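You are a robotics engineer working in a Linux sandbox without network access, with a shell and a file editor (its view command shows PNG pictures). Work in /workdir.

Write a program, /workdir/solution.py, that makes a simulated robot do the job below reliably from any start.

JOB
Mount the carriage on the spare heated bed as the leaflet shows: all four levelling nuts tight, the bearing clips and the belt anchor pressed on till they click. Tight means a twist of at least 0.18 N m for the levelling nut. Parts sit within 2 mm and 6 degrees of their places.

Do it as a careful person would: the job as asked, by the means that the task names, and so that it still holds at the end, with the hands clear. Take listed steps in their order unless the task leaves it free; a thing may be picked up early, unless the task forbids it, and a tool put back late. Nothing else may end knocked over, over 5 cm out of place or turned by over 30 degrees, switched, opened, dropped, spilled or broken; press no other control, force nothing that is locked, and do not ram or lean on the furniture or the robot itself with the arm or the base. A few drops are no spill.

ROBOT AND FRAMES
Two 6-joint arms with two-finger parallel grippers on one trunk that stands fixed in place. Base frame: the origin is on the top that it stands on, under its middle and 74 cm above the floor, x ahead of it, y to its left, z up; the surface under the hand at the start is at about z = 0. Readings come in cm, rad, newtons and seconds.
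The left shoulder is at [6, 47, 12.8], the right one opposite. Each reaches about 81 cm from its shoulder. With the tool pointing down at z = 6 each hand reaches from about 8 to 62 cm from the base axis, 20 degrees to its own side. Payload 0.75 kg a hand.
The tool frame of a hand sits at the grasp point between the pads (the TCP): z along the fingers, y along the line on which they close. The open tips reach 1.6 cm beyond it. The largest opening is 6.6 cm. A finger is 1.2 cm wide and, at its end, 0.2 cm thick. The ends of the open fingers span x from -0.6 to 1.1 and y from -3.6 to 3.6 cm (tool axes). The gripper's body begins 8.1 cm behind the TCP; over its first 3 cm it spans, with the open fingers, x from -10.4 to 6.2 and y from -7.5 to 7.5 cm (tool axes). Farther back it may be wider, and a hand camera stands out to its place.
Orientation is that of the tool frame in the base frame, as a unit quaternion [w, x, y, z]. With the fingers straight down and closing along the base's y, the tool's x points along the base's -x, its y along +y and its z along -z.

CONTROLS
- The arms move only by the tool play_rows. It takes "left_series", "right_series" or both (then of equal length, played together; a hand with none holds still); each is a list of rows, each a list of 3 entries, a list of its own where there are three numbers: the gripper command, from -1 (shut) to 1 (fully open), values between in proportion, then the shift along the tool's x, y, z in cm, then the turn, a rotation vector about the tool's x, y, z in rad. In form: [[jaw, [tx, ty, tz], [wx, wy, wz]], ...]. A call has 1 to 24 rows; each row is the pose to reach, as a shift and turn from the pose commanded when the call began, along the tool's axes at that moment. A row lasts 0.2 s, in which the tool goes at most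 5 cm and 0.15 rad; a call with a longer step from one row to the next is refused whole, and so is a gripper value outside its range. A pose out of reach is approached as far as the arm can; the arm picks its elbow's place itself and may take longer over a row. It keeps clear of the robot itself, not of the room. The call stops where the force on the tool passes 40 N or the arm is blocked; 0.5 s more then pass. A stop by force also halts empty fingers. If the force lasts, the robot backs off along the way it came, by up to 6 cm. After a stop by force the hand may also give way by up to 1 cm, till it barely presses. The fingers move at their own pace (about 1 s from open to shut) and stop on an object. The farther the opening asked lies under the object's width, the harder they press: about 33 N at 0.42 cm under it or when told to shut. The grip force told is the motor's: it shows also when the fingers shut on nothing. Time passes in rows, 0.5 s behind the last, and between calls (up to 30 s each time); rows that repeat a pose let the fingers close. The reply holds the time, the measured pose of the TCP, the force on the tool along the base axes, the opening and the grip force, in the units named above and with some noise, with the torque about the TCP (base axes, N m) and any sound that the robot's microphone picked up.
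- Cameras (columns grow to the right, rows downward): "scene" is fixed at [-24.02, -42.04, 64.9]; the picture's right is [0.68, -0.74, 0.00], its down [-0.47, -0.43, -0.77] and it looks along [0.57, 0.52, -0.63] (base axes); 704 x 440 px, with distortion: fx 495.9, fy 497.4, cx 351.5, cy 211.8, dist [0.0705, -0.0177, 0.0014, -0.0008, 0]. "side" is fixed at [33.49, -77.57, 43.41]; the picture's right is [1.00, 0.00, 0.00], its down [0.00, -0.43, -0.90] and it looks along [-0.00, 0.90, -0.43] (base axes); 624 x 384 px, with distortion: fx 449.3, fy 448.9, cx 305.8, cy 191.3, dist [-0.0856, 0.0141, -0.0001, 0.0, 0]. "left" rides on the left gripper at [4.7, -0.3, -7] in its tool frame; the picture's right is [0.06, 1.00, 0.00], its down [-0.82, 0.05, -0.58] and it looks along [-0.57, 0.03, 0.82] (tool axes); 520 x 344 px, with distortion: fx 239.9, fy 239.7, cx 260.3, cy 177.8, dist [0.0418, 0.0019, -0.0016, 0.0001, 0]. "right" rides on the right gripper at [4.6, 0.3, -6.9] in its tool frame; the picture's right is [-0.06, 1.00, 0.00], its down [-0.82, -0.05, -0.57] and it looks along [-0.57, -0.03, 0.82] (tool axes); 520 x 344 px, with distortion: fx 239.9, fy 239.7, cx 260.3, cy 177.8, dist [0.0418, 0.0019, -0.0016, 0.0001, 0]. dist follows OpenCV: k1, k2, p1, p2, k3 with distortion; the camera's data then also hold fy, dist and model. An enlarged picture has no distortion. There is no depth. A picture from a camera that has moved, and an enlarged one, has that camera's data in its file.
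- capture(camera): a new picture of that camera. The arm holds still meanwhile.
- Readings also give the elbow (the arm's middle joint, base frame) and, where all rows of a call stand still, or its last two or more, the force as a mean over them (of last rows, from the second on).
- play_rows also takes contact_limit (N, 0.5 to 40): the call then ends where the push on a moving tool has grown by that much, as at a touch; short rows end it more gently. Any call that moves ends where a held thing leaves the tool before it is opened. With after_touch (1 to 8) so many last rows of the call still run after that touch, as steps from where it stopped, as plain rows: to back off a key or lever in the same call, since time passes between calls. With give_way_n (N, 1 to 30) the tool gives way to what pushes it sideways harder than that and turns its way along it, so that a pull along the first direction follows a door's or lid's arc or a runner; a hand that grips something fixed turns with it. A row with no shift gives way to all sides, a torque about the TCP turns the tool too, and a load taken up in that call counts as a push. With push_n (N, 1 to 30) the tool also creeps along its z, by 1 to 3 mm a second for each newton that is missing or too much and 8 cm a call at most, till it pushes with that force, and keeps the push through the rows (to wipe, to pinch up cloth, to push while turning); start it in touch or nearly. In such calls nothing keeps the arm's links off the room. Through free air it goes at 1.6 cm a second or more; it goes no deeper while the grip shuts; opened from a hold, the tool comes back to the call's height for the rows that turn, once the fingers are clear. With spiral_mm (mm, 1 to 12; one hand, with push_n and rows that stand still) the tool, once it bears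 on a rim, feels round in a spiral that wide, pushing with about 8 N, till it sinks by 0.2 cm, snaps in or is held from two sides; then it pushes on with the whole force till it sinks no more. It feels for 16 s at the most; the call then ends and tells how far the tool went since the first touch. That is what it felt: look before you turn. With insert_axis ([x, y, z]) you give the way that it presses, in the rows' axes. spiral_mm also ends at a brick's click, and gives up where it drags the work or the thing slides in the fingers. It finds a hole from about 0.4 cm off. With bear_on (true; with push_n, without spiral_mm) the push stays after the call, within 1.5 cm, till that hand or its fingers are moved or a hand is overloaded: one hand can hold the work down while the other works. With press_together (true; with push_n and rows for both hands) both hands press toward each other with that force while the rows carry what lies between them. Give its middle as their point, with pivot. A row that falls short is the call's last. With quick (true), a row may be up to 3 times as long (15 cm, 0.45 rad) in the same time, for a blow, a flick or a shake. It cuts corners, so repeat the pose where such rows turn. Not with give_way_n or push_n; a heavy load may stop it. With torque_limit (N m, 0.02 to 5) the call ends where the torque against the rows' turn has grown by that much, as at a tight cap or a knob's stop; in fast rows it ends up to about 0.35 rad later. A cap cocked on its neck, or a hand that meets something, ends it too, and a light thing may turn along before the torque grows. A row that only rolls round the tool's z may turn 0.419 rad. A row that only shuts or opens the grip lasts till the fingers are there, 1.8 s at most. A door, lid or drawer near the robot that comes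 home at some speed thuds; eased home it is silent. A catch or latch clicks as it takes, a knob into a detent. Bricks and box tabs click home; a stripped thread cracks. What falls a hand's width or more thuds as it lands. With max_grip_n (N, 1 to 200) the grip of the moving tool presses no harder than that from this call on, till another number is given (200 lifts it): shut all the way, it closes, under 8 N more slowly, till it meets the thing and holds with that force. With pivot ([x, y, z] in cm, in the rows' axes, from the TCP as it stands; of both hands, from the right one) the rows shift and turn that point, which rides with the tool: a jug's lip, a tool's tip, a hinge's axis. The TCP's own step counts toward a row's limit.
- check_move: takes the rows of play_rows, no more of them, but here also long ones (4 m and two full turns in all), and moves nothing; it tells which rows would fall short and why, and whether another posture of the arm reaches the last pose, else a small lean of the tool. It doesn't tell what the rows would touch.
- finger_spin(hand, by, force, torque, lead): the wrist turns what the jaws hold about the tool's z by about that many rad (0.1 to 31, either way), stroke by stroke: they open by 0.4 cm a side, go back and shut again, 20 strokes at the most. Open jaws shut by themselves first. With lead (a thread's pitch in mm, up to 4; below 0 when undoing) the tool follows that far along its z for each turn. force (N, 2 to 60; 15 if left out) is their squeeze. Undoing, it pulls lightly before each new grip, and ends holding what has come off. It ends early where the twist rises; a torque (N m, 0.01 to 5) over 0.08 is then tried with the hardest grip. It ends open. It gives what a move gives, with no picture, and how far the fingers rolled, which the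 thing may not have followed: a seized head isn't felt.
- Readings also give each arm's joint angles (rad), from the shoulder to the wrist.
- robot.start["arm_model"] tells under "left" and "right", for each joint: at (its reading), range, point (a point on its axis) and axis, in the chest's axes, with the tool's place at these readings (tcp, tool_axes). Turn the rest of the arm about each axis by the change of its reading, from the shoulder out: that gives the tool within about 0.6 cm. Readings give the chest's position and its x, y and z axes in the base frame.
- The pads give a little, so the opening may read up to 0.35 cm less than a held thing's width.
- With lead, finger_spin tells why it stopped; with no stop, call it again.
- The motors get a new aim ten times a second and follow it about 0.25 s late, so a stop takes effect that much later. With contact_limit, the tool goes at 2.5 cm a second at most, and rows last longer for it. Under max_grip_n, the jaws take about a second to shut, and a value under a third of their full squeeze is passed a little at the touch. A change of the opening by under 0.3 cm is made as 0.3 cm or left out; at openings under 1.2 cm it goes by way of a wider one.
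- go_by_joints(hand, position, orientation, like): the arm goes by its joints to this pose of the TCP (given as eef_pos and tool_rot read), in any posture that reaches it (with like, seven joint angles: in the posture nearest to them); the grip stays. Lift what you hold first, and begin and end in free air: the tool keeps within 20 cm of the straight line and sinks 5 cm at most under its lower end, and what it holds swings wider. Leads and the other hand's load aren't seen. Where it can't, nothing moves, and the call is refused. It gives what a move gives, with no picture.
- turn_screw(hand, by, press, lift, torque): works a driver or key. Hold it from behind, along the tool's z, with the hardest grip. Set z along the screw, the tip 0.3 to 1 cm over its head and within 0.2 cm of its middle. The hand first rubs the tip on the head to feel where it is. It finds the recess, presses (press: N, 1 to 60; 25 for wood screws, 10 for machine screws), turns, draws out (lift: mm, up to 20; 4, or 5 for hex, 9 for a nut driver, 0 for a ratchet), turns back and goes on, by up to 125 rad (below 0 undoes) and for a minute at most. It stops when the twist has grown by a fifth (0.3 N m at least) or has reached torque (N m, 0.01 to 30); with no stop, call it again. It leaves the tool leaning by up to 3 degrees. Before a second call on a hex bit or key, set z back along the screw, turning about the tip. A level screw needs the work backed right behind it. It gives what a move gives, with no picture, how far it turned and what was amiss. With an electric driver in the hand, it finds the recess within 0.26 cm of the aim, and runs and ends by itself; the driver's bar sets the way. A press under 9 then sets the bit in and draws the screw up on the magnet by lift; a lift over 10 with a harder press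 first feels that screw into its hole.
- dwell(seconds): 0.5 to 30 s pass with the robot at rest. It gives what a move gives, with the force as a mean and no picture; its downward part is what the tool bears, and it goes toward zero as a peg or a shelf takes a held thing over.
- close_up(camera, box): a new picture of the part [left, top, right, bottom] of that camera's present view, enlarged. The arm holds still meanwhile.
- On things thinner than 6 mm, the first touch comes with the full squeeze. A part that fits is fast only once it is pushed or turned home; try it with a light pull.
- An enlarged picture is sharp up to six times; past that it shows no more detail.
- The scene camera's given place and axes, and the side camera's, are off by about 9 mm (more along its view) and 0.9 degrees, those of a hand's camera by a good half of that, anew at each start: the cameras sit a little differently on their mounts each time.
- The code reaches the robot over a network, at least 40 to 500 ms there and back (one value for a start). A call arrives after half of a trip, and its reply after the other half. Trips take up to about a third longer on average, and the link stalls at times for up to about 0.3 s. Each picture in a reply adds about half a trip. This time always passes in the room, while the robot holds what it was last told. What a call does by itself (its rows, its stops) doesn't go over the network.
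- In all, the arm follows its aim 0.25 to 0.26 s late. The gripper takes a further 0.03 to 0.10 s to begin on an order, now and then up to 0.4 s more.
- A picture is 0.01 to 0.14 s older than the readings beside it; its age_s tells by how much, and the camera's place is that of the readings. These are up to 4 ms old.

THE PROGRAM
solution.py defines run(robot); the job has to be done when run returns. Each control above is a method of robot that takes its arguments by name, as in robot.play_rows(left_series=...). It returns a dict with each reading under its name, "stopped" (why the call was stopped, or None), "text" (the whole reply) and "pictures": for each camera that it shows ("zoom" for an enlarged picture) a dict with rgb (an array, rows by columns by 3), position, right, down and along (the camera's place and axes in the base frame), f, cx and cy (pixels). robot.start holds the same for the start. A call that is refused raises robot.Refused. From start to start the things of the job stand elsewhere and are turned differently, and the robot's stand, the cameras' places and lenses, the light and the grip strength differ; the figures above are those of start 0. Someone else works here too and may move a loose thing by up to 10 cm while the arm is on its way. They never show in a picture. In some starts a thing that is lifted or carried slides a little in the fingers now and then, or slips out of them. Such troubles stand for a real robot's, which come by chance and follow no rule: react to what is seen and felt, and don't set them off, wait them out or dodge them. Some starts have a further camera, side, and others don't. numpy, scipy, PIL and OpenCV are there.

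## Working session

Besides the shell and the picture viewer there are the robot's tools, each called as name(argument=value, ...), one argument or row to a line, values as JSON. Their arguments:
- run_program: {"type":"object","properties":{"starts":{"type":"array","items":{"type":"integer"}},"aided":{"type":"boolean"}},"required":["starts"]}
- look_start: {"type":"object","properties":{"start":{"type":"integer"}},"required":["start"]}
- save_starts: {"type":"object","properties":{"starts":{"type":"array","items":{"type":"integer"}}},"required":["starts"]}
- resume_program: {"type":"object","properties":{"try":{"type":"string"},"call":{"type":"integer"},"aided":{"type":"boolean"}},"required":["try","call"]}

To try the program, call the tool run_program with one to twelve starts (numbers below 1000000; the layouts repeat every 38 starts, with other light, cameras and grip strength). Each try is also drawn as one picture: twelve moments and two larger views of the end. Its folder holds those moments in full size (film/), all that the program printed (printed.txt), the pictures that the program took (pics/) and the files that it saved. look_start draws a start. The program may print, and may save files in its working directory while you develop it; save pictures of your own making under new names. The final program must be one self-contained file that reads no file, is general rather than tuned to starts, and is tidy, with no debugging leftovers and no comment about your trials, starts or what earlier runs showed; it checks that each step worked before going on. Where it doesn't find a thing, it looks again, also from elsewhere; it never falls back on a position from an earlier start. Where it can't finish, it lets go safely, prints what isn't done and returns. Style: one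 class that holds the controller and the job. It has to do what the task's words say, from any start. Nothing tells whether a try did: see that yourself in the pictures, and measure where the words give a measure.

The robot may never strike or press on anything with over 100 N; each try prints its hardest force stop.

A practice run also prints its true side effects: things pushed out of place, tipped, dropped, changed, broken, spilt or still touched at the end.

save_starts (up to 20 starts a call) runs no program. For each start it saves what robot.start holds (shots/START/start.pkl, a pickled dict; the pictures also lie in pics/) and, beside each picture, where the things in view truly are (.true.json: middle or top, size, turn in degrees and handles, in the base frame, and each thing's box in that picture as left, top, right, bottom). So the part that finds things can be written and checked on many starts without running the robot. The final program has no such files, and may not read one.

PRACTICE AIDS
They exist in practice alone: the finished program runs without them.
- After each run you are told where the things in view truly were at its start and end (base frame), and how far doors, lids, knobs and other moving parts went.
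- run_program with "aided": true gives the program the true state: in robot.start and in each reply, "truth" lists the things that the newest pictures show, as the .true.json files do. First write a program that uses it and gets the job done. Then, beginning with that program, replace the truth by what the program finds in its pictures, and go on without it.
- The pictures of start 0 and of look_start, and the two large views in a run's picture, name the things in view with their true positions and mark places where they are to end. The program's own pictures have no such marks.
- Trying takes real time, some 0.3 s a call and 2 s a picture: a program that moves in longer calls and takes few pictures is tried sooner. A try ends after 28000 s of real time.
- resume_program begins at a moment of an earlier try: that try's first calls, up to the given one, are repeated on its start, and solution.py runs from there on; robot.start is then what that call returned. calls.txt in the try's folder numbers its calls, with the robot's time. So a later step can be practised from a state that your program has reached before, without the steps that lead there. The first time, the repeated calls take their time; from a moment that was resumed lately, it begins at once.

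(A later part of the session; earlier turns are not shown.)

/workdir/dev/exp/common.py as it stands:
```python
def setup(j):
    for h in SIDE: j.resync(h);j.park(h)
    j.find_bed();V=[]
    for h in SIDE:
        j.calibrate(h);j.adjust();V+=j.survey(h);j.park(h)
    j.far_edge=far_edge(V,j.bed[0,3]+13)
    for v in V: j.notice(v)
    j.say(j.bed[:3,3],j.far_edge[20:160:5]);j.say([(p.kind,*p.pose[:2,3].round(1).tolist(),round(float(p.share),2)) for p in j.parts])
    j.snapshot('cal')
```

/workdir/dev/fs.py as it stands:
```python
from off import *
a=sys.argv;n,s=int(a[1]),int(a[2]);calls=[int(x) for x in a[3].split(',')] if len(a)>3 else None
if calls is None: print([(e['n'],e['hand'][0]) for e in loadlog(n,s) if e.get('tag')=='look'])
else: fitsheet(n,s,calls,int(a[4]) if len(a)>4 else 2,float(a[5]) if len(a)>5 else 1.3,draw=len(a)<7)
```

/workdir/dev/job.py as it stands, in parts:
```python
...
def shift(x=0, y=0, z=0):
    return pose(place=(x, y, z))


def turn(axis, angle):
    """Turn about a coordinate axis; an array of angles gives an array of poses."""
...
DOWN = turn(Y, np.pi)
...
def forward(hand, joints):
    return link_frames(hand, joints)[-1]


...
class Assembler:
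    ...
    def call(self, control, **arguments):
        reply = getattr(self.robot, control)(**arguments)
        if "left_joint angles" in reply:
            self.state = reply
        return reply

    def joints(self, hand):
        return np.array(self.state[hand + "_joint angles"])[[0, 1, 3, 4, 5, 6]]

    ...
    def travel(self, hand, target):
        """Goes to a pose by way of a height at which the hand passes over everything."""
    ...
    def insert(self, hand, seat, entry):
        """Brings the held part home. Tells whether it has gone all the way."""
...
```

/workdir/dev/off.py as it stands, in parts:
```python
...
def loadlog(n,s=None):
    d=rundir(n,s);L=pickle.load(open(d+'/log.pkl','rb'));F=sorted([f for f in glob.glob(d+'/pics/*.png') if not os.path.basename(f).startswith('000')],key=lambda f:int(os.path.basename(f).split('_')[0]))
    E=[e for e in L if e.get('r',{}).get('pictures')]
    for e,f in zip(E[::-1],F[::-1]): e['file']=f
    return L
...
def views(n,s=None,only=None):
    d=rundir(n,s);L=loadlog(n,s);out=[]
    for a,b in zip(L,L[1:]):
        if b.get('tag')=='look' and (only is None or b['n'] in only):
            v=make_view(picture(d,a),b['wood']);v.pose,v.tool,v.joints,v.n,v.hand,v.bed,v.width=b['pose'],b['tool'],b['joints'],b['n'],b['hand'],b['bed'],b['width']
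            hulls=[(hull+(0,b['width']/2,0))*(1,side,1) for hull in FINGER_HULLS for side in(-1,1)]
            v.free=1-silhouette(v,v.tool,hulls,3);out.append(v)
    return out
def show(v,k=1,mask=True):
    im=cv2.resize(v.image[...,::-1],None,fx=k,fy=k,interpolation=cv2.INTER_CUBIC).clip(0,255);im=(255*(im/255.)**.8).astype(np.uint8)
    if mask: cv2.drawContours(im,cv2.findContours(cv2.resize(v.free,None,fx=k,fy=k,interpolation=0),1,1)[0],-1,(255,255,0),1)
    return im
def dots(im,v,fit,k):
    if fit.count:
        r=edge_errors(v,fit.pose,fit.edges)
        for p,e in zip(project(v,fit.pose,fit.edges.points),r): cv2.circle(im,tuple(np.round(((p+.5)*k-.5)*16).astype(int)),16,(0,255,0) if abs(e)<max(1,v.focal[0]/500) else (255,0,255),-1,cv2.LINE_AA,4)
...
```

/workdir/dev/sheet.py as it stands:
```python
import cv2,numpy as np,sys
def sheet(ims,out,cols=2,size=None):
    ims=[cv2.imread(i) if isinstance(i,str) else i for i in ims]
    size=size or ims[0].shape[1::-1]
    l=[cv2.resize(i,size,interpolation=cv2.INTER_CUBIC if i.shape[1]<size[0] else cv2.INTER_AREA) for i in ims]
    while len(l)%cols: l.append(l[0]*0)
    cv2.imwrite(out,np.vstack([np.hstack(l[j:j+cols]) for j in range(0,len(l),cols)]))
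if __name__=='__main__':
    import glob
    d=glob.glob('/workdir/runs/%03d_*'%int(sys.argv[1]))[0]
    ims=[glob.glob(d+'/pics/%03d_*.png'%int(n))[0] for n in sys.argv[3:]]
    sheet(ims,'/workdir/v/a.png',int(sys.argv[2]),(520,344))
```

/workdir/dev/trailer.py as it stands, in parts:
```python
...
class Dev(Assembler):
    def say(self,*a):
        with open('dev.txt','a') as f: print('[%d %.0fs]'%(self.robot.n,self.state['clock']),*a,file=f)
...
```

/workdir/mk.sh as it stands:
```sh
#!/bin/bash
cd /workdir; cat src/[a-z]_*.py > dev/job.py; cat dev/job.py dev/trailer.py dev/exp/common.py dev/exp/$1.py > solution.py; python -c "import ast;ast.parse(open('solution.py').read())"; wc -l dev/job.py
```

resume_program(
  try="runs/009_start0",
  call=75,
  aided=true,
)

```text
start 0: the program ran to its end; ended at 287 s after 71 calls; force stops 0; side effects: bed spacer0 is still touched; picture: runs/013_start0/film.png
truly, at the start (base frame, cm): bed carriage middle [35.9, 36.7, 1.9], turned 180.0 degrees; silicone spacer middle [19.2, -1.1, 0.9], turned 89.0 degrees; linear bearing middle [22.8, -21.1, 0.7], turned 86.0 degrees; silicone spacer middle [45.9, -17.6, 0.9], turned 175.0 degrees; linear bearing middle [41.6, -12.2, 0.7], turned 26.0 degrees; silicone spacer middle [8.8, -14.0, 0.9], turned -115.0 degrees; linear bearing middle [48.3, 18.5, 0.7], turned -29.0 degrees; silicone spacer middle [23.2, -14.0, 0.9], turned -141.0 degrees; linear bearing middle [55.9, -11.7, 0.7], turned 67.0 degrees; levelling nut middle [48.4, 0.2, 0.5], turned -101.0 degrees; levelling nut middle [21.1, -31.1, 0.5], turned 8.0 degrees; levelling nut middle [54.4, -17.6, 0.5], turned 127.0 degrees; levelling nut middle [46.4, -23.8, 0.5], turned -53.0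 degrees; bearing clip middle [17.3, 3.2, 1.0], turned -65.0 degrees; bearing clip middle [22.3, -7.3, 1.0], turned -76.0 degrees; bearing clip middle [19.1, -16.5, 1.0], turned -76.0 degrees
truly, at the end (base frame, cm): bed carriage middle [35.9, 36.7, 1.9], turned 180.0 degrees; silicone spacer middle [19.2, -1.3, 0.9], turned 82.0 degrees; linear bearing middle [22.8, -21.1, 0.7], turned 86.0 degrees; silicone spacer middle [25.7, -3.9, 1.5], turned 132.0 degrees; linear bearing middle [41.6, -12.2, 0.7], turned 26.0 degrees; silicone spacer middle [8.8, -14.0, 0.9], turned -115.0 degrees; linear bearing middle [48.3, 18.5, 0.7], turned -29.0 degrees; silicone spacer middle [42.4, -2.0, 2.0], turned -139.0 degrees; linear bearing middle [55.9, -11.7, 0.7], turned 67.0 degrees; levelling nut middle [48.4, 0.2, 0.5], turned -101.0 degrees; levelling nut middle [21.1, -31.1, 0.5], turned 8.0 degrees; levelling nut middle [54.4, -17.6, 0.5], turned 127.0 degrees; levelling nut middle [46.4, -23.8, 0.5], turned -53.0 degrees; bearing clip middle [17.3, 3.2, 1.0], turned -65.0 degrees; bearing clip middle [22.3, -7.3, 1.0], turned -76.0 degrees; bearing clip middle [19.1, -16.5, 1.0], turned -76.0 degrees
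Traceback (most recent call last):
  File "solution.py", line 1210, in run
    try: experiment(job)
         ~~~~~~~~~~^^^^^
  File "solution.py", line 1228, in experiment
    ok=j.pick(h,p,True);j.say('pick',ok,p.pose[:3,3],j.width(h))
  File "solution.py", line 1087, in pick
    self.parts.remove(part)
    ~~~~~~~~~~~~~~~~~^^^^^^
ValueError: The truth value of an array with more than one element is ambiguous. Use a.any() or a.all()
press None stops None
```

```bash
cd /workdir; cat runs/013*/dev.txt
```

```text
[83 181s] pick True [ 45.37 -17.6   -0.11] 1.26
[87 188s] align 4.78 [ 0.01 -0.12  0.16] [-0.    0.59] [0.07 0.05 0.14] [0.06 0.05 2.24]
[88 188s] align 3.98 [-0.01 -0.12 -0.62] [-0.    0.56] [0.09 0.06 0.13] [0.04 0.03 2.28]
[90 190s] align 3.98 [-0.21  0.08  0.27] [-0.    0.55] [0.09 0.08 0.1 ] [0.03 0.03 2.29]
[92 191s] align 3.98 [ 0.08 -0.02  0.1 ] [-0.    0.11] [-0.03  0.01  0.11] [0.02 0.03 2.3 ]
[93 193s] lower 3.58 [ 0.01 -0.14  3.53  0.07  0.03  0.05] [-0.2, 1.1, 1.6] 1.22
[94 193s] before [ 0.08 -0.23  3.57 -0.    0.    0.  ]
[95 207s] stopped in row 3 (right hand): it sank and bears again, or is held from two sides; the commanded pose is now the measured one {'stopped': 'stopped in row 3 (right hand): it sank and bears again, or is held from two sides; the commanded pose is now the measured one', 'clock': 206.9, 'the right tool went since the first touch': [-0.25, -0.55, -1.14], 'stopped in row 3 (right hand)': 'it sank and bears again, or is held from two sides; the commanded pose is now the measured one'} [-0.8, -1.5, 0.6] 1.22
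[96 207s] after [-0.43 -0.61  2.26 -0.01  0.01  0.  ]
[109 225s] pick True [ 22.62 -13.78  -0.01] 1.22
[114 234s] align 4.78 [-0.25 -0.21  0.57] [-0.01  1.65] [-0.11  0.13 -0.03] [0.1  0.02 2.12]
[116 236s] align 4.78 [0.08 0.17 0.52] [-0.    0.65] [-0.01  0.12  0.01] [0.09 0.01 2.12]
[118 238s] align 4.78 [-0.08  0.02 -0.52] [0.   0.19] [-0.08  0.13 -0.03] [0.1  0.01 2.12]
[120 239s] align 4.78 [-0.01  0.09  0.07] [0.   0.21] [-0.08  0.12  0.  ] [0.1  0.01 2.12]
[121 239s] align 3.98 [-0.    0.09 -0.74] [-0.   0.1] [-0.09  0.11 -0.  ] [0.1  0.01 2.12]
[123 241s] align 3.98 [0.04 0.02 0.11] [0.   0.25] [-0.14  0.09 -0.01] [0.09 0.01 2.13]
[124 243s] lower 3.58 [ 0.06 -0.1   3.47 -0.07  0.19 -0.36] [8.8, 12.0, 1.9] 1.22
[125 243s] before [ 0.03 -0.12  3.45 -0.   -0.   -0.01]
[126 255s] stopped in row 3 (right hand): it sank and bears again, or is held from two sides; the commanded pose is now the measured one {'stopped': 'stopped in row 3 (right hand): it sank and bears again, or is held from two sides; the commanded pose is now the measured one', 'clock': 254.9, 'the right tool went since the first touch': [0.08, 0.03, -1.65], 'stopped in row 3 (right hand)': 'it sank and bears again, or is held from two sides; the commanded pose is now the measured one'} [0.1, -0.7, -1.0] 1.39
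[127 255s] after [ 0.18  0.14  1.78  0.06  0.   -0.  ]
```

```bash
cd /workdir/dev; python fs.py 13 0; python fs.py 13 0 94,96,100,125,127,131 2 1.3; cat > t5.py <<'E'
from off import *
L=loadlog(13)
for e in L:
    if 'r' in e and e['r'].get('truth'): print(e['n'],e['name'],[(t['centre'],t.get('tilt')) for t in e['r']['truth'] if 'spacer' in t['name']],e['r'].get('right_eef_pos'))
E
python t5.py | sed -n 1,45p
```

```text
[(78, 'r'), (80, 'r'), (87, 'r'), (88, 'r'), (90, 'r'), (92, 'r'), (94, 'r'), (96, 'r'), (100, 'r'), (104, 'r'), (106, 'r'), (114, 'r'), (116, 'r'), (118, 'r'), (120, 'r'), (121, 'r'), (123, 'r'), (125, 'r'), (127, 'r'), (131, 'r'), (138, 'l'), (140, 'l')]
76 play_rows [([19.2, -1.1, 0.9], 0), ([45.9, -17.6, 0.9], 0), ([8.8, -14.0, 0.9], 0), ([23.2, -14.0, 0.9], 0)] [46.06, -16.98, 13.17]
77 play_rows [([19.2, -1.1, 0.9], 0), ([45.9, -17.6, 0.9], 0), ([8.8, -14.0, 0.9], 0), ([23.2, -14.0, 0.9], 0)] [45.9, -17.03, 6.23]
78 close_up [([19.2, -1.1, 0.9], 0), ([45.9, -17.6, 0.9], 0), ([8.8, -14.0, 0.9], 0), ([23.2, -14.0, 0.9], 0)] None
79 play_rows [([19.2, -1.1, 0.9], 0), ([45.9, -17.6, 0.9], 0), ([8.8, -14.0, 0.9], 0), ([23.2, -14.0, 0.9], 0)] [46.13, -16.82, 3.89]
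80 close_up [([19.2, -1.1, 0.9], 0), ([45.9, -17.6, 0.9], 0), ([8.8, -14.0, 0.9], 0), ([23.2, -14.0, 0.9], 0)] None
81 play_rows [([19.2, -1.1, 0.9], 0), ([45.9, -17.6, 0.9], 0), ([8.8, -14.0, 0.9], 0), ([23.2, -14.0, 0.9], 0)] [46.1, -16.94, 2.19]
82 play_rows [([19.2, -1.1, 0.9], 0), ([46.0, -17.6, 1.1], 2), ([8.8, -14.0, 0.9], 0), ([23.2, -14.0, 0.9], 0)] [46.09, -16.97, 2.17]
83 play_rows [([19.2, -1.1, 0.9], 0), ([45.9, -17.6, 3.9], 2), ([8.8, -14.0, 0.9], 0), ([23.2, -14.0, 0.9], 0)] [45.98, -16.95, 4.99]
84 play_rows [([19.2, -1.1, 0.9], 0), ([45.9, -17.6, 11.7], 2), ([8.8, -14.0, 0.9], 0), ([23.2, -14.0, 0.9], 0)] [45.96, -16.97, 12.8]
85 play_rows [([19.2, -1.1, 0.9], 0), ([27.4, -1.9, 11.7], 1), ([8.8, -14.0, 0.9], 0), ([23.2, -14.0, 0.9], 0)] [27.2, -1.02, 13.09]
86 play_rows [([19.2, -1.1, 0.9], 0), ([27.3, -1.9, 6.8], 1), ([8.8, -14.0, 0.9], 0), ([23.2, -14.0, 0.9], 0)] [27.08, -1.05, 8.23]
87 close_up [([19.2, -1.1, 0.9], 0), ([27.3, -1.9, 6.8], 1), ([8.8, -14.0, 0.9], 0), ([23.2, -14.0, 0.9], 0)] None
88 close_up [([19.2, -1.1, 0.9], 0), ([27.3, -1.9, 6.8], 1), ([8.8, -14.0, 0.9], 0), ([23.2, -14.0, 0.9], 0)] None
89 play_rows [([19.2, -1.1, 0.9], 0), ([27.5, -2.1, 6.0], 1), ([8.8, -14.0, 0.9], 0), ([23.2, -14.0, 0.9], 0)] [27.28, -1.26, 7.39]
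90 close_up [([19.2, -1.1, 0.9], 0), ([27.5, -2.2, 5.9], 1), ([8.8, -14.0, 0.9], 0), ([23.2, -14.0, 0.9], 0)] None
91 play_rows [([19.2, -1.1, 0.9], 0), ([27.2, -2.1, 6.1], 1), ([8.8, -14.0, 0.9], 0), ([23.2, -14.0, 0.9], 0)] [27.02, -1.25, 7.53]
92 close_up [([19.2, -1.1, 0.9], 0), ([27.2, -2.1, 6.2], 1), ([8.8, -14.0, 0.9], 0), ([23.2, -14.0, 0.9], 0)] None
93 play_rows [([19.2, -1.1, 0.9], 0), ([27.5, -2.3, 5.8], 1), ([8.8, -14.0, 0.9], 0), ([23.2, -14.0, 0.9], 0)] [27.22, -1.41, 7.23]
94 close_up [([19.2, -1.1, 0.9], 0), ([27.5, -2.3, 5.8], 1), ([8.8, -14.0, 0.9], 0), ([23.2, -14.0, 0.9], 0)] None
95 play_rows [([19.2, -1.1, 0.9], 0), ([27.2, -2.8, 4.5], 1), ([8.8, -14.0, 0.9], 0), ([23.2, -14.0, 0.9], 0)] [27.02, -1.94, 5.87]
96 close_up [([19.2, -1.1, 0.9], 0), ([27.2, -2.8, 4.5], 1), ([8.8, -14.0, 0.9], 0), ([23.2, -14.0, 0.9], 0)] None
97 play_rows [([19.2, -1.1, 0.9], 0), ([25.7, -3.9, 1.5], 90), ([8.8, -14.0, 0.9], 0), ([23.2, -14.0, 0.9], 0)] [27.03, -1.94, 5.86]
98 play_rows [([19.2, -1.1, 0.9], 0), ([25.7, -3.9, 1.5], 90), ([8.8, -14.0, 0.9], 0), ([23.2, -14.0, 0.9], 0)] [26.75, -2.2, 9.25]
99 go_by_joints [([19.2, -1.1, 0.9], 0), ([25.7, -3.9, 1.5], 90), ([8.8, -14.0, 0.9], 0), ([23.2, -14.0, 0.9], 0)] [26.77, -2.18, 9.35]
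100 capture [([19.2, -1.1, 0.9], 0), ([25.7, -3.9, 1.5], 90), ([8.8, -14.0, 0.9], 0), ([23.2, -14.0, 0.9], 0)] None
101 play_rows [([19.2, -1.1, 0.9], 0), ([25.7, -3.9, 1.5], 90), ([8.8, -14.0, 0.9], 0), ([23.2, -14.0, 0.9], 0)] [26.77, -2.28, 12.88]
102 play_rows [([19.2, -1.1, 0.9], 0), ([25.7, -3.9, 1.5], 90), ([8.8, -14.0, 0.9], 0), ([23.2, -14.0, 0.9], 0)] [23.0, -12.91, 13.04]
103 play_rows [([19.2, -1.1, 0.9], 0), ([25.7, -3.9, 1.5], 90), ([8.8, -14.0, 0.9], 0), ([23.2, -14.0, 0.9], 0)] [22.92, -12.97, 6.44]
104 close_up [([19.2, -1.1, 0.9], 0), ([25.7, -3.9, 1.5], 90), ([8.8, -14.0, 0.9], 0), ([23.2, -14.0, 0.9], 0)] None
105 play_rows [([19.2, -1.1, 0.9], 0), ([25.7, -3.9, 1.5], 90), ([8.8, -14.0, 0.9], 0), ([23.2, -14.0, 0.9], 0)] [23.15, -12.89, 3.91]
106 close_up [([19.2, -1.1, 0.9], 0), ([25.7, -3.9, 1.5], 90), ([8.8, -14.0, 0.9], 0), ([23.2, -14.0, 0.9], 0)] None
107 play_rows [([19.2, -1.1, 0.9], 0), ([25.7, -3.9, 1.5], 90), ([8.8, -14.0, 0.9], 0), ([23.2, -14.0, 0.9], 0)] [22.97, -12.72, 2.33]
108 play_rows [([19.2, -1.1, 0.9], 0), ([25.7, -3.9, 1.5], 90), ([8.8, -14.0, 0.9], 0), ([23.0, -13.9, 1.0], 2)] [22.83, -12.83, 2.12]
109 play_rows [([19.2, -1.1, 0.9], 0), ([25.7, -3.9, 1.5], 90), ([8.8, -14.0, 0.9], 0), ([23.0, -13.7, 3.9], 2)] [22.85, -12.74, 5.1]
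110 play_rows [([19.2, -1.1, 0.9], 0), ([25.7, -3.9, 1.5], 90), ([8.8, -14.0, 0.9], 0), ([23.0, -13.7, 11.8], 2)] [22.95, -12.83, 12.98]
111 play_rows [([19.2, -1.1, 0.9], 0), ([25.7, -3.9, 1.5], 90), ([8.8, -14.0, 0.9], 0), ([32.1, -6.1, 13.7], 2)] [32.05, -5.23, 14.91]
112 play_rows [([19.2, -1.1, 0.9], 0), ([25.7, -3.9, 1.5], 90), ([8.8, -14.0, 0.9], 0), ([41.5, -3.0, 11.9], 2)] [41.42, -2.19, 13.05]
113 play_rows [([19.2, -1.1, 0.9], 0), ([25.7, -3.9, 1.5], 90), ([8.8, -14.0, 0.9], 0), ([42.5, -1.9, 6.4], 3)] [42.43, -1.07, 7.51]
114 close_up [([19.2, -1.1, 0.9], 0), ([25.7, -3.9, 1.5], 90), ([8.8, -14.0, 0.9], 0), ([42.5, -1.8, 6.3], 3)] None
115 play_rows [([19.2, -1.1, 0.9], 0), ([25.7, -3.9, 1.5], 90), ([8.8, -14.0, 0.9], 0), ([42.2, -2.2, 6.4], 2)] [42.1, -1.45, 7.58]
116 close_up [([19.2, -1.1, 0.9], 0), ([25.7, -3.9, 1.5], 90), ([8.8, -14.0, 0.9], 0), ([42.2, -2.3, 6.4], 2)] None
117 play_rows [([19.2, -1.1, 0.9], 0), ([25.7, -3.9, 1.5], 90), ([8.8, -14.0, 0.9], 0), ([42.3, -2.1, 7.5], 1)] [42.23, -1.36, 8.64]
118 close_up [([19.2, -1.1, 0.9], 0), ([25.7, -3.9, 1.5], 90), ([8.8, -14.0, 0.9], 0), ([42.3, -2.1, 7.5], 1)] None
119 play_rows [([19.2, -1.1, 0.9], 0), ([25.7, -3.9, 1.5], 90), ([8.8, -14.0, 0.9], 0), ([42.3, -2.2, 6.9], 1)] [42.17, -1.41, 8.03]
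120 close_up [([19.2, -1.1, 0.9], 0), ([25.7, -3.9, 1.5], 90), ([8.8, -14.0, 0.9], 0), ([42.2, -2.2, 6.9], 1)] None
```

View /workdir/v/a.png

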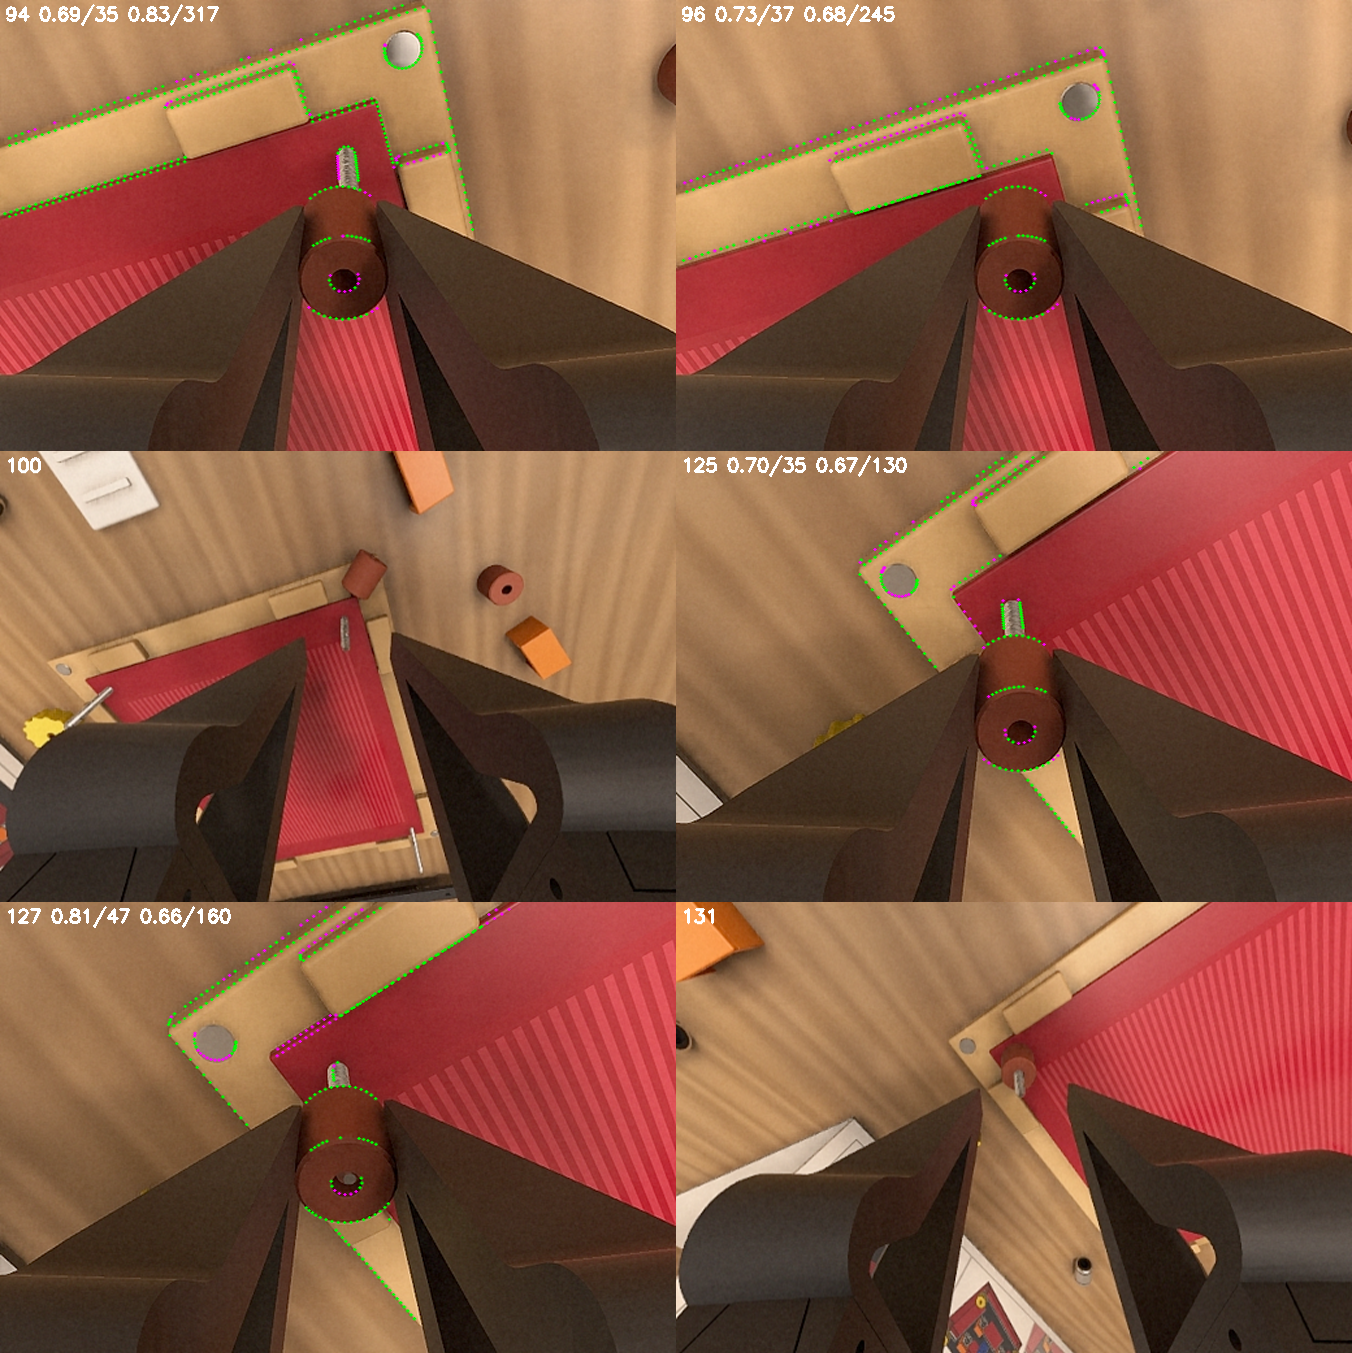

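```bash
cd /workdir; cat > dev/exp/e4.py <<'E'
RESUME='/workdir/runs/009_start0/snap_cal.pkl'
def experiment(j):
    h='right';arm=j.arms[h]
    j.travel(h,shift(38,-2,12)@turn(Z,.95)@DOWN)
    c0=arm.command.copy();T0=forward(h,c0);R=turn(Z,.95)
    def go(d):
        c=c0+np.array(d)/1000;T=forward(h,c)
        j.call('go_by_joints',hand=h,position=T[:3,3].tolist(),orientation=np.roll(Rotation.from_matrix(T[:3,:3]).as_quat(),1).tolist(),like=np.insert(c,2,0).tolist())
        s=j.state
        j.say(np.round(d).astype(int),((j.joints(h)-c)*1000).round().astype(int),(np.array(s[h+'_eef_pos'])-T0[:3,3])@R[:3,:3],np.array(s[h+'_wrist_force'])@R[:3,:3])
    for k in list(range(0,8))+list(range(7,-9,-1))+list(range(-7,1)): go([0,0,0,0,2*k,0])
    for k in list(range(0,10))+list(range(9,-6,-1)): go([0,0,3*k,0,-3*k,0])
    for k in list(range(0,8))+list(range(7,-5,-1)): go([2*k,0,0,0,0,2*k])
    print(j.state['text'][:300])
E
./mk.sh e4
```

```text
1175 dev/job.py
```

resume_program(
  try="runs/009_start0",
  call=75,
)

```text
start 0: the program ran to its end; ended at 244 s after 80 calls; force stops 0; side effects: none; picture: runs/014_start0/film.png
truly, at the start (base frame, cm): bed carriage middle [35.9, 36.7, 1.9], turned 180.0 degrees; silicone spacer middle [19.2, -1.1, 0.9], turned 89.0 degrees; linear bearing middle [22.8, -21.1, 0.7], turned 86.0 degrees; silicone spacer middle [45.9, -17.6, 0.9], turned 175.0 degrees; linear bearing middle [41.6, -12.2, 0.7], turned 26.0 degrees; silicone spacer middle [8.8, -14.0, 0.9], turned -115.0 degrees; linear bearing middle [48.3, 18.5, 0.7], turned -29.0 degrees; silicone spacer middle [23.2, -14.0, 0.9], turned -141.0 degrees; linear bearing middle [55.9, -11.7, 0.7], turned 67.0 degrees; levelling nut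 middle [48.4, 0.2, 0.5], turned -101.0 degrees; levelling nut middle [21.1, -31.1, 0.5], turned 8.0 degrees; levelling nut middle [54.4, -17.6, 0.5], turned 127.0 degrees; levelling nut middle [46.4, -23.8, 0.5], turned -53.0 degrees; bearing clip middle [17.3, 3.2, 1.0], turned -65.0 degrees; bearing clip middle [22.3, -7.3, 1.0], turned -76.0 degrees; bearing clip middle [19.1, -16.5, 1.0], turned -76.0 degrees
truly, at the end (base frame, cm): bed carriage middle [35.9, 36.7, 1.9], turned 180.0 degrees; silicone spacer middle [19.2, -1.1, 0.9], turned 89.0 degrees; linear bearing middle [22.8, -21.1, 0.7], turned 86.0 degrees; silicone spacer middle [45.9, -17.6, 0.9], turned 175.0 degrees; linear bearing middle [41.6, -12.2, 0.7], turned 26.0 degrees; silicone spacer middle [8.8, -14.0, 0.9], turned -115.0 degrees; linear bearing middle [48.3, 18.5, 0.7], turned -29.0 degrees; silicone spacer middle [23.2, -14.0, 0.9], turned -141.0 degrees; linear bearing middle [55.9, -11.7, 0.7], turned 67.0 degrees; levelling nut middle [48.4, 0.2, 0.5], turned -101.0 degrees; levelling nut middle [21.1, -31.1, 0.5], turned 8.0 degrees; levelling nut middle [54.4, -17.6, 0.5], turned 127.0 degrees; levelling nut middle [46.4, -23.8, 0.5], turned -53.0 degrees; bearing clip middle [17.3, 3.2, 1.0], turned -65.0 degrees; bearing clip middle [22.3, -7.3, 1.0], turned -76.0 degrees; bearing clip middle [19.1, -16.5, 1.0], turned -76.0 degrees
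clock: 244.0
left_eef_pos: [34.32, 47.47, 20.16]
left_tool_rot: [0.02, -0.002, 1.0, 0.009]
left_wrist_force: [0.3, 0.4, 0.3]
left_wrist_torque: [0.03, 0.0, -0.02]
left_gripper_width: 6.6
left_gripper_force: 0.1
left_joint angles: [-0.003, -0.271, 0.0, 1.95, -0.017, 1.424, 0.002]
left_elbow: [3.71, 4
press None stops None
```

```bash
cd /workdir; cat runs/014*/dev.txt
```

```text
[79 176s] [0 0 0 0 0 0] [-1  7 -4  5  7  4] [-0.06  0.06 -0.3 ] [2.01 0.45 2.7 ]
[80 177s] [0 0 0 0 2 0] [-1  7 -3  5  3  4] [-0.06  0.08 -0.35] [2.05 0.23 2.7 ]
[81 178s] [0 0 0 0 4 0] [-1  9 10  5 -2  2] [-0.19  0.06 -0.74] [4.53 0.54 1.8 ]
[82 179s] [0 0 0 0 6 0] [-1 11 10  5  1  2] [-0.33  0.02 -0.83] [-12.8    0.19  -2.7 ]
[83 180s] [0 0 0 0 8 0] [-1 13  3  3  4  2] [-0.29  0.04 -0.76] [-8.17 -1.29 -1.8 ]
[84 180s] [ 0  0  0  0 10  0] [-1 13  3  3  2  2] [-0.28  0.04 -0.77] [0.92 0.78 1.5 ]
[85 181s] [ 0  0  0  0 12  0] [-1 13  3  3  0  2] [-0.29  0.04 -0.79] [1.7  0.72 1.1 ]
[86 182s] [ 0  0  0  0 14  0] [-1 14 13  3 -7  2] [-0.37  0.   -1.13] [-1.99  0.55 -1.1 ]
[87 183s] [ 0  0  0  0 14  0] [-1 14 13  2 -5  2] [-0.4  -0.02 -1.13] [-7.27 -0.16 -1.7 ]
[88 184s] [ 0  0  0  0 12  0] [-1 14 11  2 -3  2] [-0.39 -0.01 -1.12] [-6.79 -0.31 -1.2 ]
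[89 185s] [ 0  0  0  0 10  0] [-1 14 10  2  2  2] [-0.4  -0.02 -1.05] [-11.36   0.24  -2.7 ]
[90 186s] [0 0 0 0 8 0] [-1 16 -3  2 10  2] [-0.3   0.   -0.84] [-12.89  -0.37  -2.5 ]
[91 187s] [0 0 0 0 6 0] [-1 16 -3  2 12  2] [-0.29  0.   -0.83] [-12.64  -0.55  -2.9 ]
[92 188s] [0 0 0 0 4 0] [-1 18 10  2 -2  2] [-0.23  0.03 -1.23] [-0.74  0.7  -0.6 ]
[93 189s] [0 0 0 0 2 0] [-1 18 10  2  0  2] [-0.23  0.02 -1.23] [-2.8   0.82 -0.7 ]
[94 190s] [0 0 0 0 0 0] [-1 18 10  2  2  2] [-0.23  0.02 -1.23] [-2.55 -0.22  0.  ]
[95 190s] [ 0  0  0  0 -2  0] [-1 18  6  2  6  2] [-0.15  0.   -1.15] [-12.67   0.53  -3.3 ]
[96 191s] [ 0  0  0  0 -4  0] [-1 18  4  2  8  2] [-0.14  0.01 -1.13] [-5.44  0.04 -2.  ]
[97 192s] [ 0  0  0  0 -6  0] [-1 18  4  2 10  2] [-0.14  0.01 -1.13] [-6.03  0.36 -0.9 ]
[98 193s] [ 0  0  0  0 -8  0] [-1 18  4  2 12  2] [-0.12  0.01 -1.13] [-3.88 -0.93 -0.5 ]
[99 194s] [  0   0   0   0 -10   0] [-1 18  4  2  1  2] [ 0.13  0.02 -1.12] [ 5.66 -0.01  2.7 ]
[100 195s] [  0   0   0   0 -12   0] [-1 18  4  2  2  2] [ 0.13  0.02 -1.14] [3.51 0.42 1.8 ]
[101 196s] [  0   0   0   0 -14   0] [-1 18  4  2  4  2] [ 0.12  0.01 -1.16] [-3.34  1.06 -0.8 ]
[102 197s] [  0   0   0   0 -16   0] [-1 18  4  2  6  2] [ 0.12  0.01 -1.16] [-3.62  0.24 -0.7 ]
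[103 198s] [  0   0   0   0 -14   0] [-1 18  4  2  4  2] [ 0.12  0.01 -1.16] [-2.99  0.57  0.  ]
[104 199s] [  0   0   0   0 -12   0] [-1 18  4  2  2  2] [ 0.13  0.   -1.16] [-4.01  0.45 -0.3 ]
[105 200s] [  0   0   0   0 -10   0] [-1 20  6  2  0  2] [ 0.08 -0.01 -1.23] [6.06 0.64 2.6 ]
[106 200s] [ 0  0  0  0 -8  0] [-1 20  6  2 -2  2] [ 0.07 -0.01 -1.25] [6.03 0.5  2.3 ]
[107 201s] [ 0  0  0  0 -6  0] [-1 18  3  0  6  2] [-0.06 -0.04 -1.12] [-11.65  -0.22  -3.1 ]
[108 202s] [ 0  0  0  0 -4  0] [-1 20  3  0  4  2] [-0.05 -0.04 -1.1 ] [-3.36 -0.8  -0.5 ]
[109 203s] [ 0  0  0  0 -2  0] [-1 20  3  0  2  2] [-0.07 -0.04 -1.15] [ 5.66 -0.01  1.7 ]
[110 204s] [0 0 0 0 0 0] [-1 20  4  0  0  2] [-0.07 -0.03 -1.17] [5.49 0.24 2.6 ]
[111 205s] [0 0 0 0 0 0] [-1 20  4  0  0  2] [-0.09 -0.03 -1.19] [ 5.23 -0.44  2.7 ]
[112 206s] [ 0  0  3  0 -3  0] [-1 20  8  0 -2  2] [-0.12 -0.03 -1.4 ] [7.54 0.11 2.1 ]
[113 207s] [ 0  0  6  0 -6  0] [-1 20  5  0  1  2] [-0.12 -0.03 -1.42] [ 6.86 -0.14  1.8 ]
[114 208s] [ 0  0  9  0 -9  0] [-1 20  4  0  2  2] [-0.09 -0.02 -1.43] [4.61 0.6  2.7 ]
[115 208s] [  0   0  12   0 -12   0] [-1 20  5  0  0  2] [-0.07  0.01 -1.55] [ 6.65 -0.53  2.2 ]
[116 209s] [  0   0  15   0 -15   0] [-1 20  5  0 -1  2] [-0.1 -0.  -1.7] [6.94 0.78 2.3 ]
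[117 210s] [  0   0  18   0 -18   0] [-1 20  4  0  1  2] [-0.07 -0.   -1.72] [4.45 0.48 2.3 ]
[118 211s] [  0   0  21   0 -21   0] [-1 20  9  0 -3  2] [-0.12 -0.01 -2.05] [7.54 0.11 2.6 ]
[119 212s] [  0   0  24   0 -24   0] [ 1 20  8  0 -2  2] [-0.11 -0.01 -2.07] [4.01 0.41 1.3 ]
[120 213s] [  0   0  27   0 -27   0] [ 1 20  5  0  1  2] [-0.12  0.   -2.08] [3.85 1.15 1.1 ]
[121 214s] [  0   0  27   0 -27   0] [ 1 20  5  0  1  2] [-0.1  -0.   -2.09] [4.95 0.47 1.9 ]
[122 215s] [  0   0  24   0 -24   0] [ 1 20 10  0 -4  2] [-0.1  -0.01 -2.09] [5.54 0.15 3.1 ]
[123 216s] [  0   0  21   0 -21   0] [ 1 20 13  0 -7  2] [-0.11 -0.01 -2.09] [-3.2  -0.69 -0.8 ]
[124 216s] [  0   0  18   0 -18   0] [  1  20  16   0 -10   2] [-0.11 -0.01 -2.09] [-2.88 -0.09 -0.8 ]
[125 217s] [  0   0  15   0 -15   0] [ 1 20 19  0 -9  2] [-0.15 -0.02 -2.07] [-6.43 -0.29 -2.1 ]
[126 218s] [  0   0  12   0 -12   0] [ 1 20 20  0 -9  2] [-0.21 -0.01 -2.06] [-8.39 -0.47 -2.1 ]
[127 219s] [ 0  0  9  0 -9  0] [  1  20  23   0 -10   2] [-0.23 -0.01 -2.04] [-5.96 -0.94 -2.9 ]
[128 220s] [ 0  0  6  0 -6  0] [  1  20  19   0 -10   2] [-0.17 -0.   -1.83] [-8.59 -1.23 -2.8 ]
[129 221s] [ 0  0  3  0 -3  0] [  1  20  21   0 -11   2] [-0.17 -0.   -1.8 ] [-4.16 -0.03 -2.1 ]
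[130 222s] [0 0 0 0 0 0] [  1  20  24  -2 -10   2] [-0.23 -0.01 -1.75] [-8.33 -0.55 -2.2 ]
[131 223s] [ 0  0 -3  0  3  0] [ 1 20 21 -2 -8  2] [-0.22 -0.   -1.59] [-8.25  0.37 -2.5 ]
[132 224s] [ 0  0 -6  0  6  0] [  1  20  23  -2 -11   2] [-0.21 -0.   -1.56] [-2.95 -0.51 -1.3 ]
[133 224s] [ 0  0 -9  0  9  0] [  1  20  26  -2 -12   2] [-0.25  0.   -1.55] [-5.46 -0.1  -1.6 ]
[134 225s] [  0   0 -12   0  12   0] [ 1 18 18 -2 -7  2] [-0.22 -0.01 -1.21] [-8.22  0.15 -3.9 ]
[135 226s] [  0   0 -15   0  15   0] [  1  20  19  -2 -10   2] [-0.21 -0.   -1.19] [-3.02 -0.93 -1.6 ]
[136 227s] [0 0 0 0 0 0] [ 1 20 10 -2 -2  2] [-0.16  0.02 -1.33] [6.51 1.21 1.1 ]
[137 228s] [2 0 0 0 0 2] [-1 20 10 -2 -2  0] [-0.16  0.02 -1.34] [2.91 1.09 1.6 ]
[138 229s] [4 0 0 0 0 4] [-3 20 10 -2 -2  0] [-0.17  0.04 -1.34] [-0.03  0.22  0.5 ]
[139 230s] [6 0 0 0 0 6] [-3 20 10 -2 -2  0] [-0.15  0.15 -1.34] [ 4.42 -0.16  1.2 ]
[140 231s] [8 0 0 0 0 8] [-2 20 10 -2 -2  1] [-0.17  0.3  -1.37] [ 5.36 -0.1   2.  ]
[141 232s] [10  0  0  0  0 10] [-2 20 10 -2 -2  1] [-0.16  0.4  -1.39] [ 6.92 -0.22  2.  ]
[142 232s] [12  0  0  0  0 12] [-2 20 11 -2 -2  1] [-0.18  0.49 -1.39] [-6.31 -0.46 -0.8 ]
[143 233s] [14  0  0  0  0 14] [-3 20 10 -2 -2  0] [-0.19  0.6  -1.39] [-5.72 -0.77 -1.8 ]
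[144 234s] [14  0  0  0  0 14] [-3 20 10 -2 -2  0] [-0.18  0.61 -1.38] [-5.47 -0.6  -1.2 ]
[145 235s] [12  0  0  0  0 12] [-1 20 10 -2 -2  2] [-0.17  0.61 -1.37] [-2.73 -0.48 -1.1 ]
[146 236s] [10  0  0  0  0 10] [ 1 20 10 -2 -2  4] [-0.17  0.61 -1.37] [ 0.28 -0.05  0.1 ]
[147 237s] [8 0 0 0 0 8] [ 3 20 10 -2 -2  6] [-0.17  0.61 -1.37] [3.07 0.35 0.6 ]
[148 238s] [6 0 0 0 0 6] [ 4 20 10 -2 -2  7] [-0.16  0.5  -1.36] [ 6.17 -0.38  1.1 ]
[149 239s] [4 0 0 0 0 4] [ 4 20 11 -2 -2  7] [-0.16  0.4  -1.4 ] [7.64 0.67 2.  ]
[150 240s] [2 0 0 0 0 2] [ 4 20 11 -2 -3  7] [-0.17  0.3  -1.43] [-3.01  0.43 -1.  ]
[151 240s] [0 0 0 0 0 0] [ 4 20 11 -2 -3  7] [-0.16  0.19 -1.41] [-4.14  0.11 -0.6 ]
[152 241s] [-2  0  0  0  0 -2] [ 3 20 11 -2 -3  6] [-0.17 -0.   -1.41] [-2.56  0.14 -1.1 ]
[153 242s] [-4  0  0  0  0 -4] [ 3 20 13 -2 -3  6] [-0.17 -0.08 -1.44] [7.57 1.11 2.3 ]
[154 243s] [-6  0  0  0  0 -6] [ 3 20 13 -2 -5  7] [-0.17 -0.17 -1.44] [-1.84  0.16  0.2 ]
[155 244s] [-8  0  0  0  0 -8] [ 4 20 13 -2 -5  7] [-0.16 -0.25 -1.45] [-2.27  0.59  0.6 ]
```

```bash
cd /workdir/dev; cat > t5.py <<'E'
from off import *
ims=[]
for n,c,(x,y) in ((9,246,(260,110)),(13,87,(265,150)),(13,87,(265,215)),(13,127,(262,200))):
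    v=views(n,0,[c])[0];L=loadlog(n,0);k=7
    im=show(v,k,False)
    F=[e for e in L if e.get('tag')=='fit' and e['view']==c]
    if c!=246:
        for e in F: dots(im,v,Record(**e),k)
    ims.append(im[(y-55)*k:(y+55)*k,(x-55)*k:(x+55)*k])
sheet(ims,'v/a.png',2)
E
python t5.py
```

```text
(no output)
```

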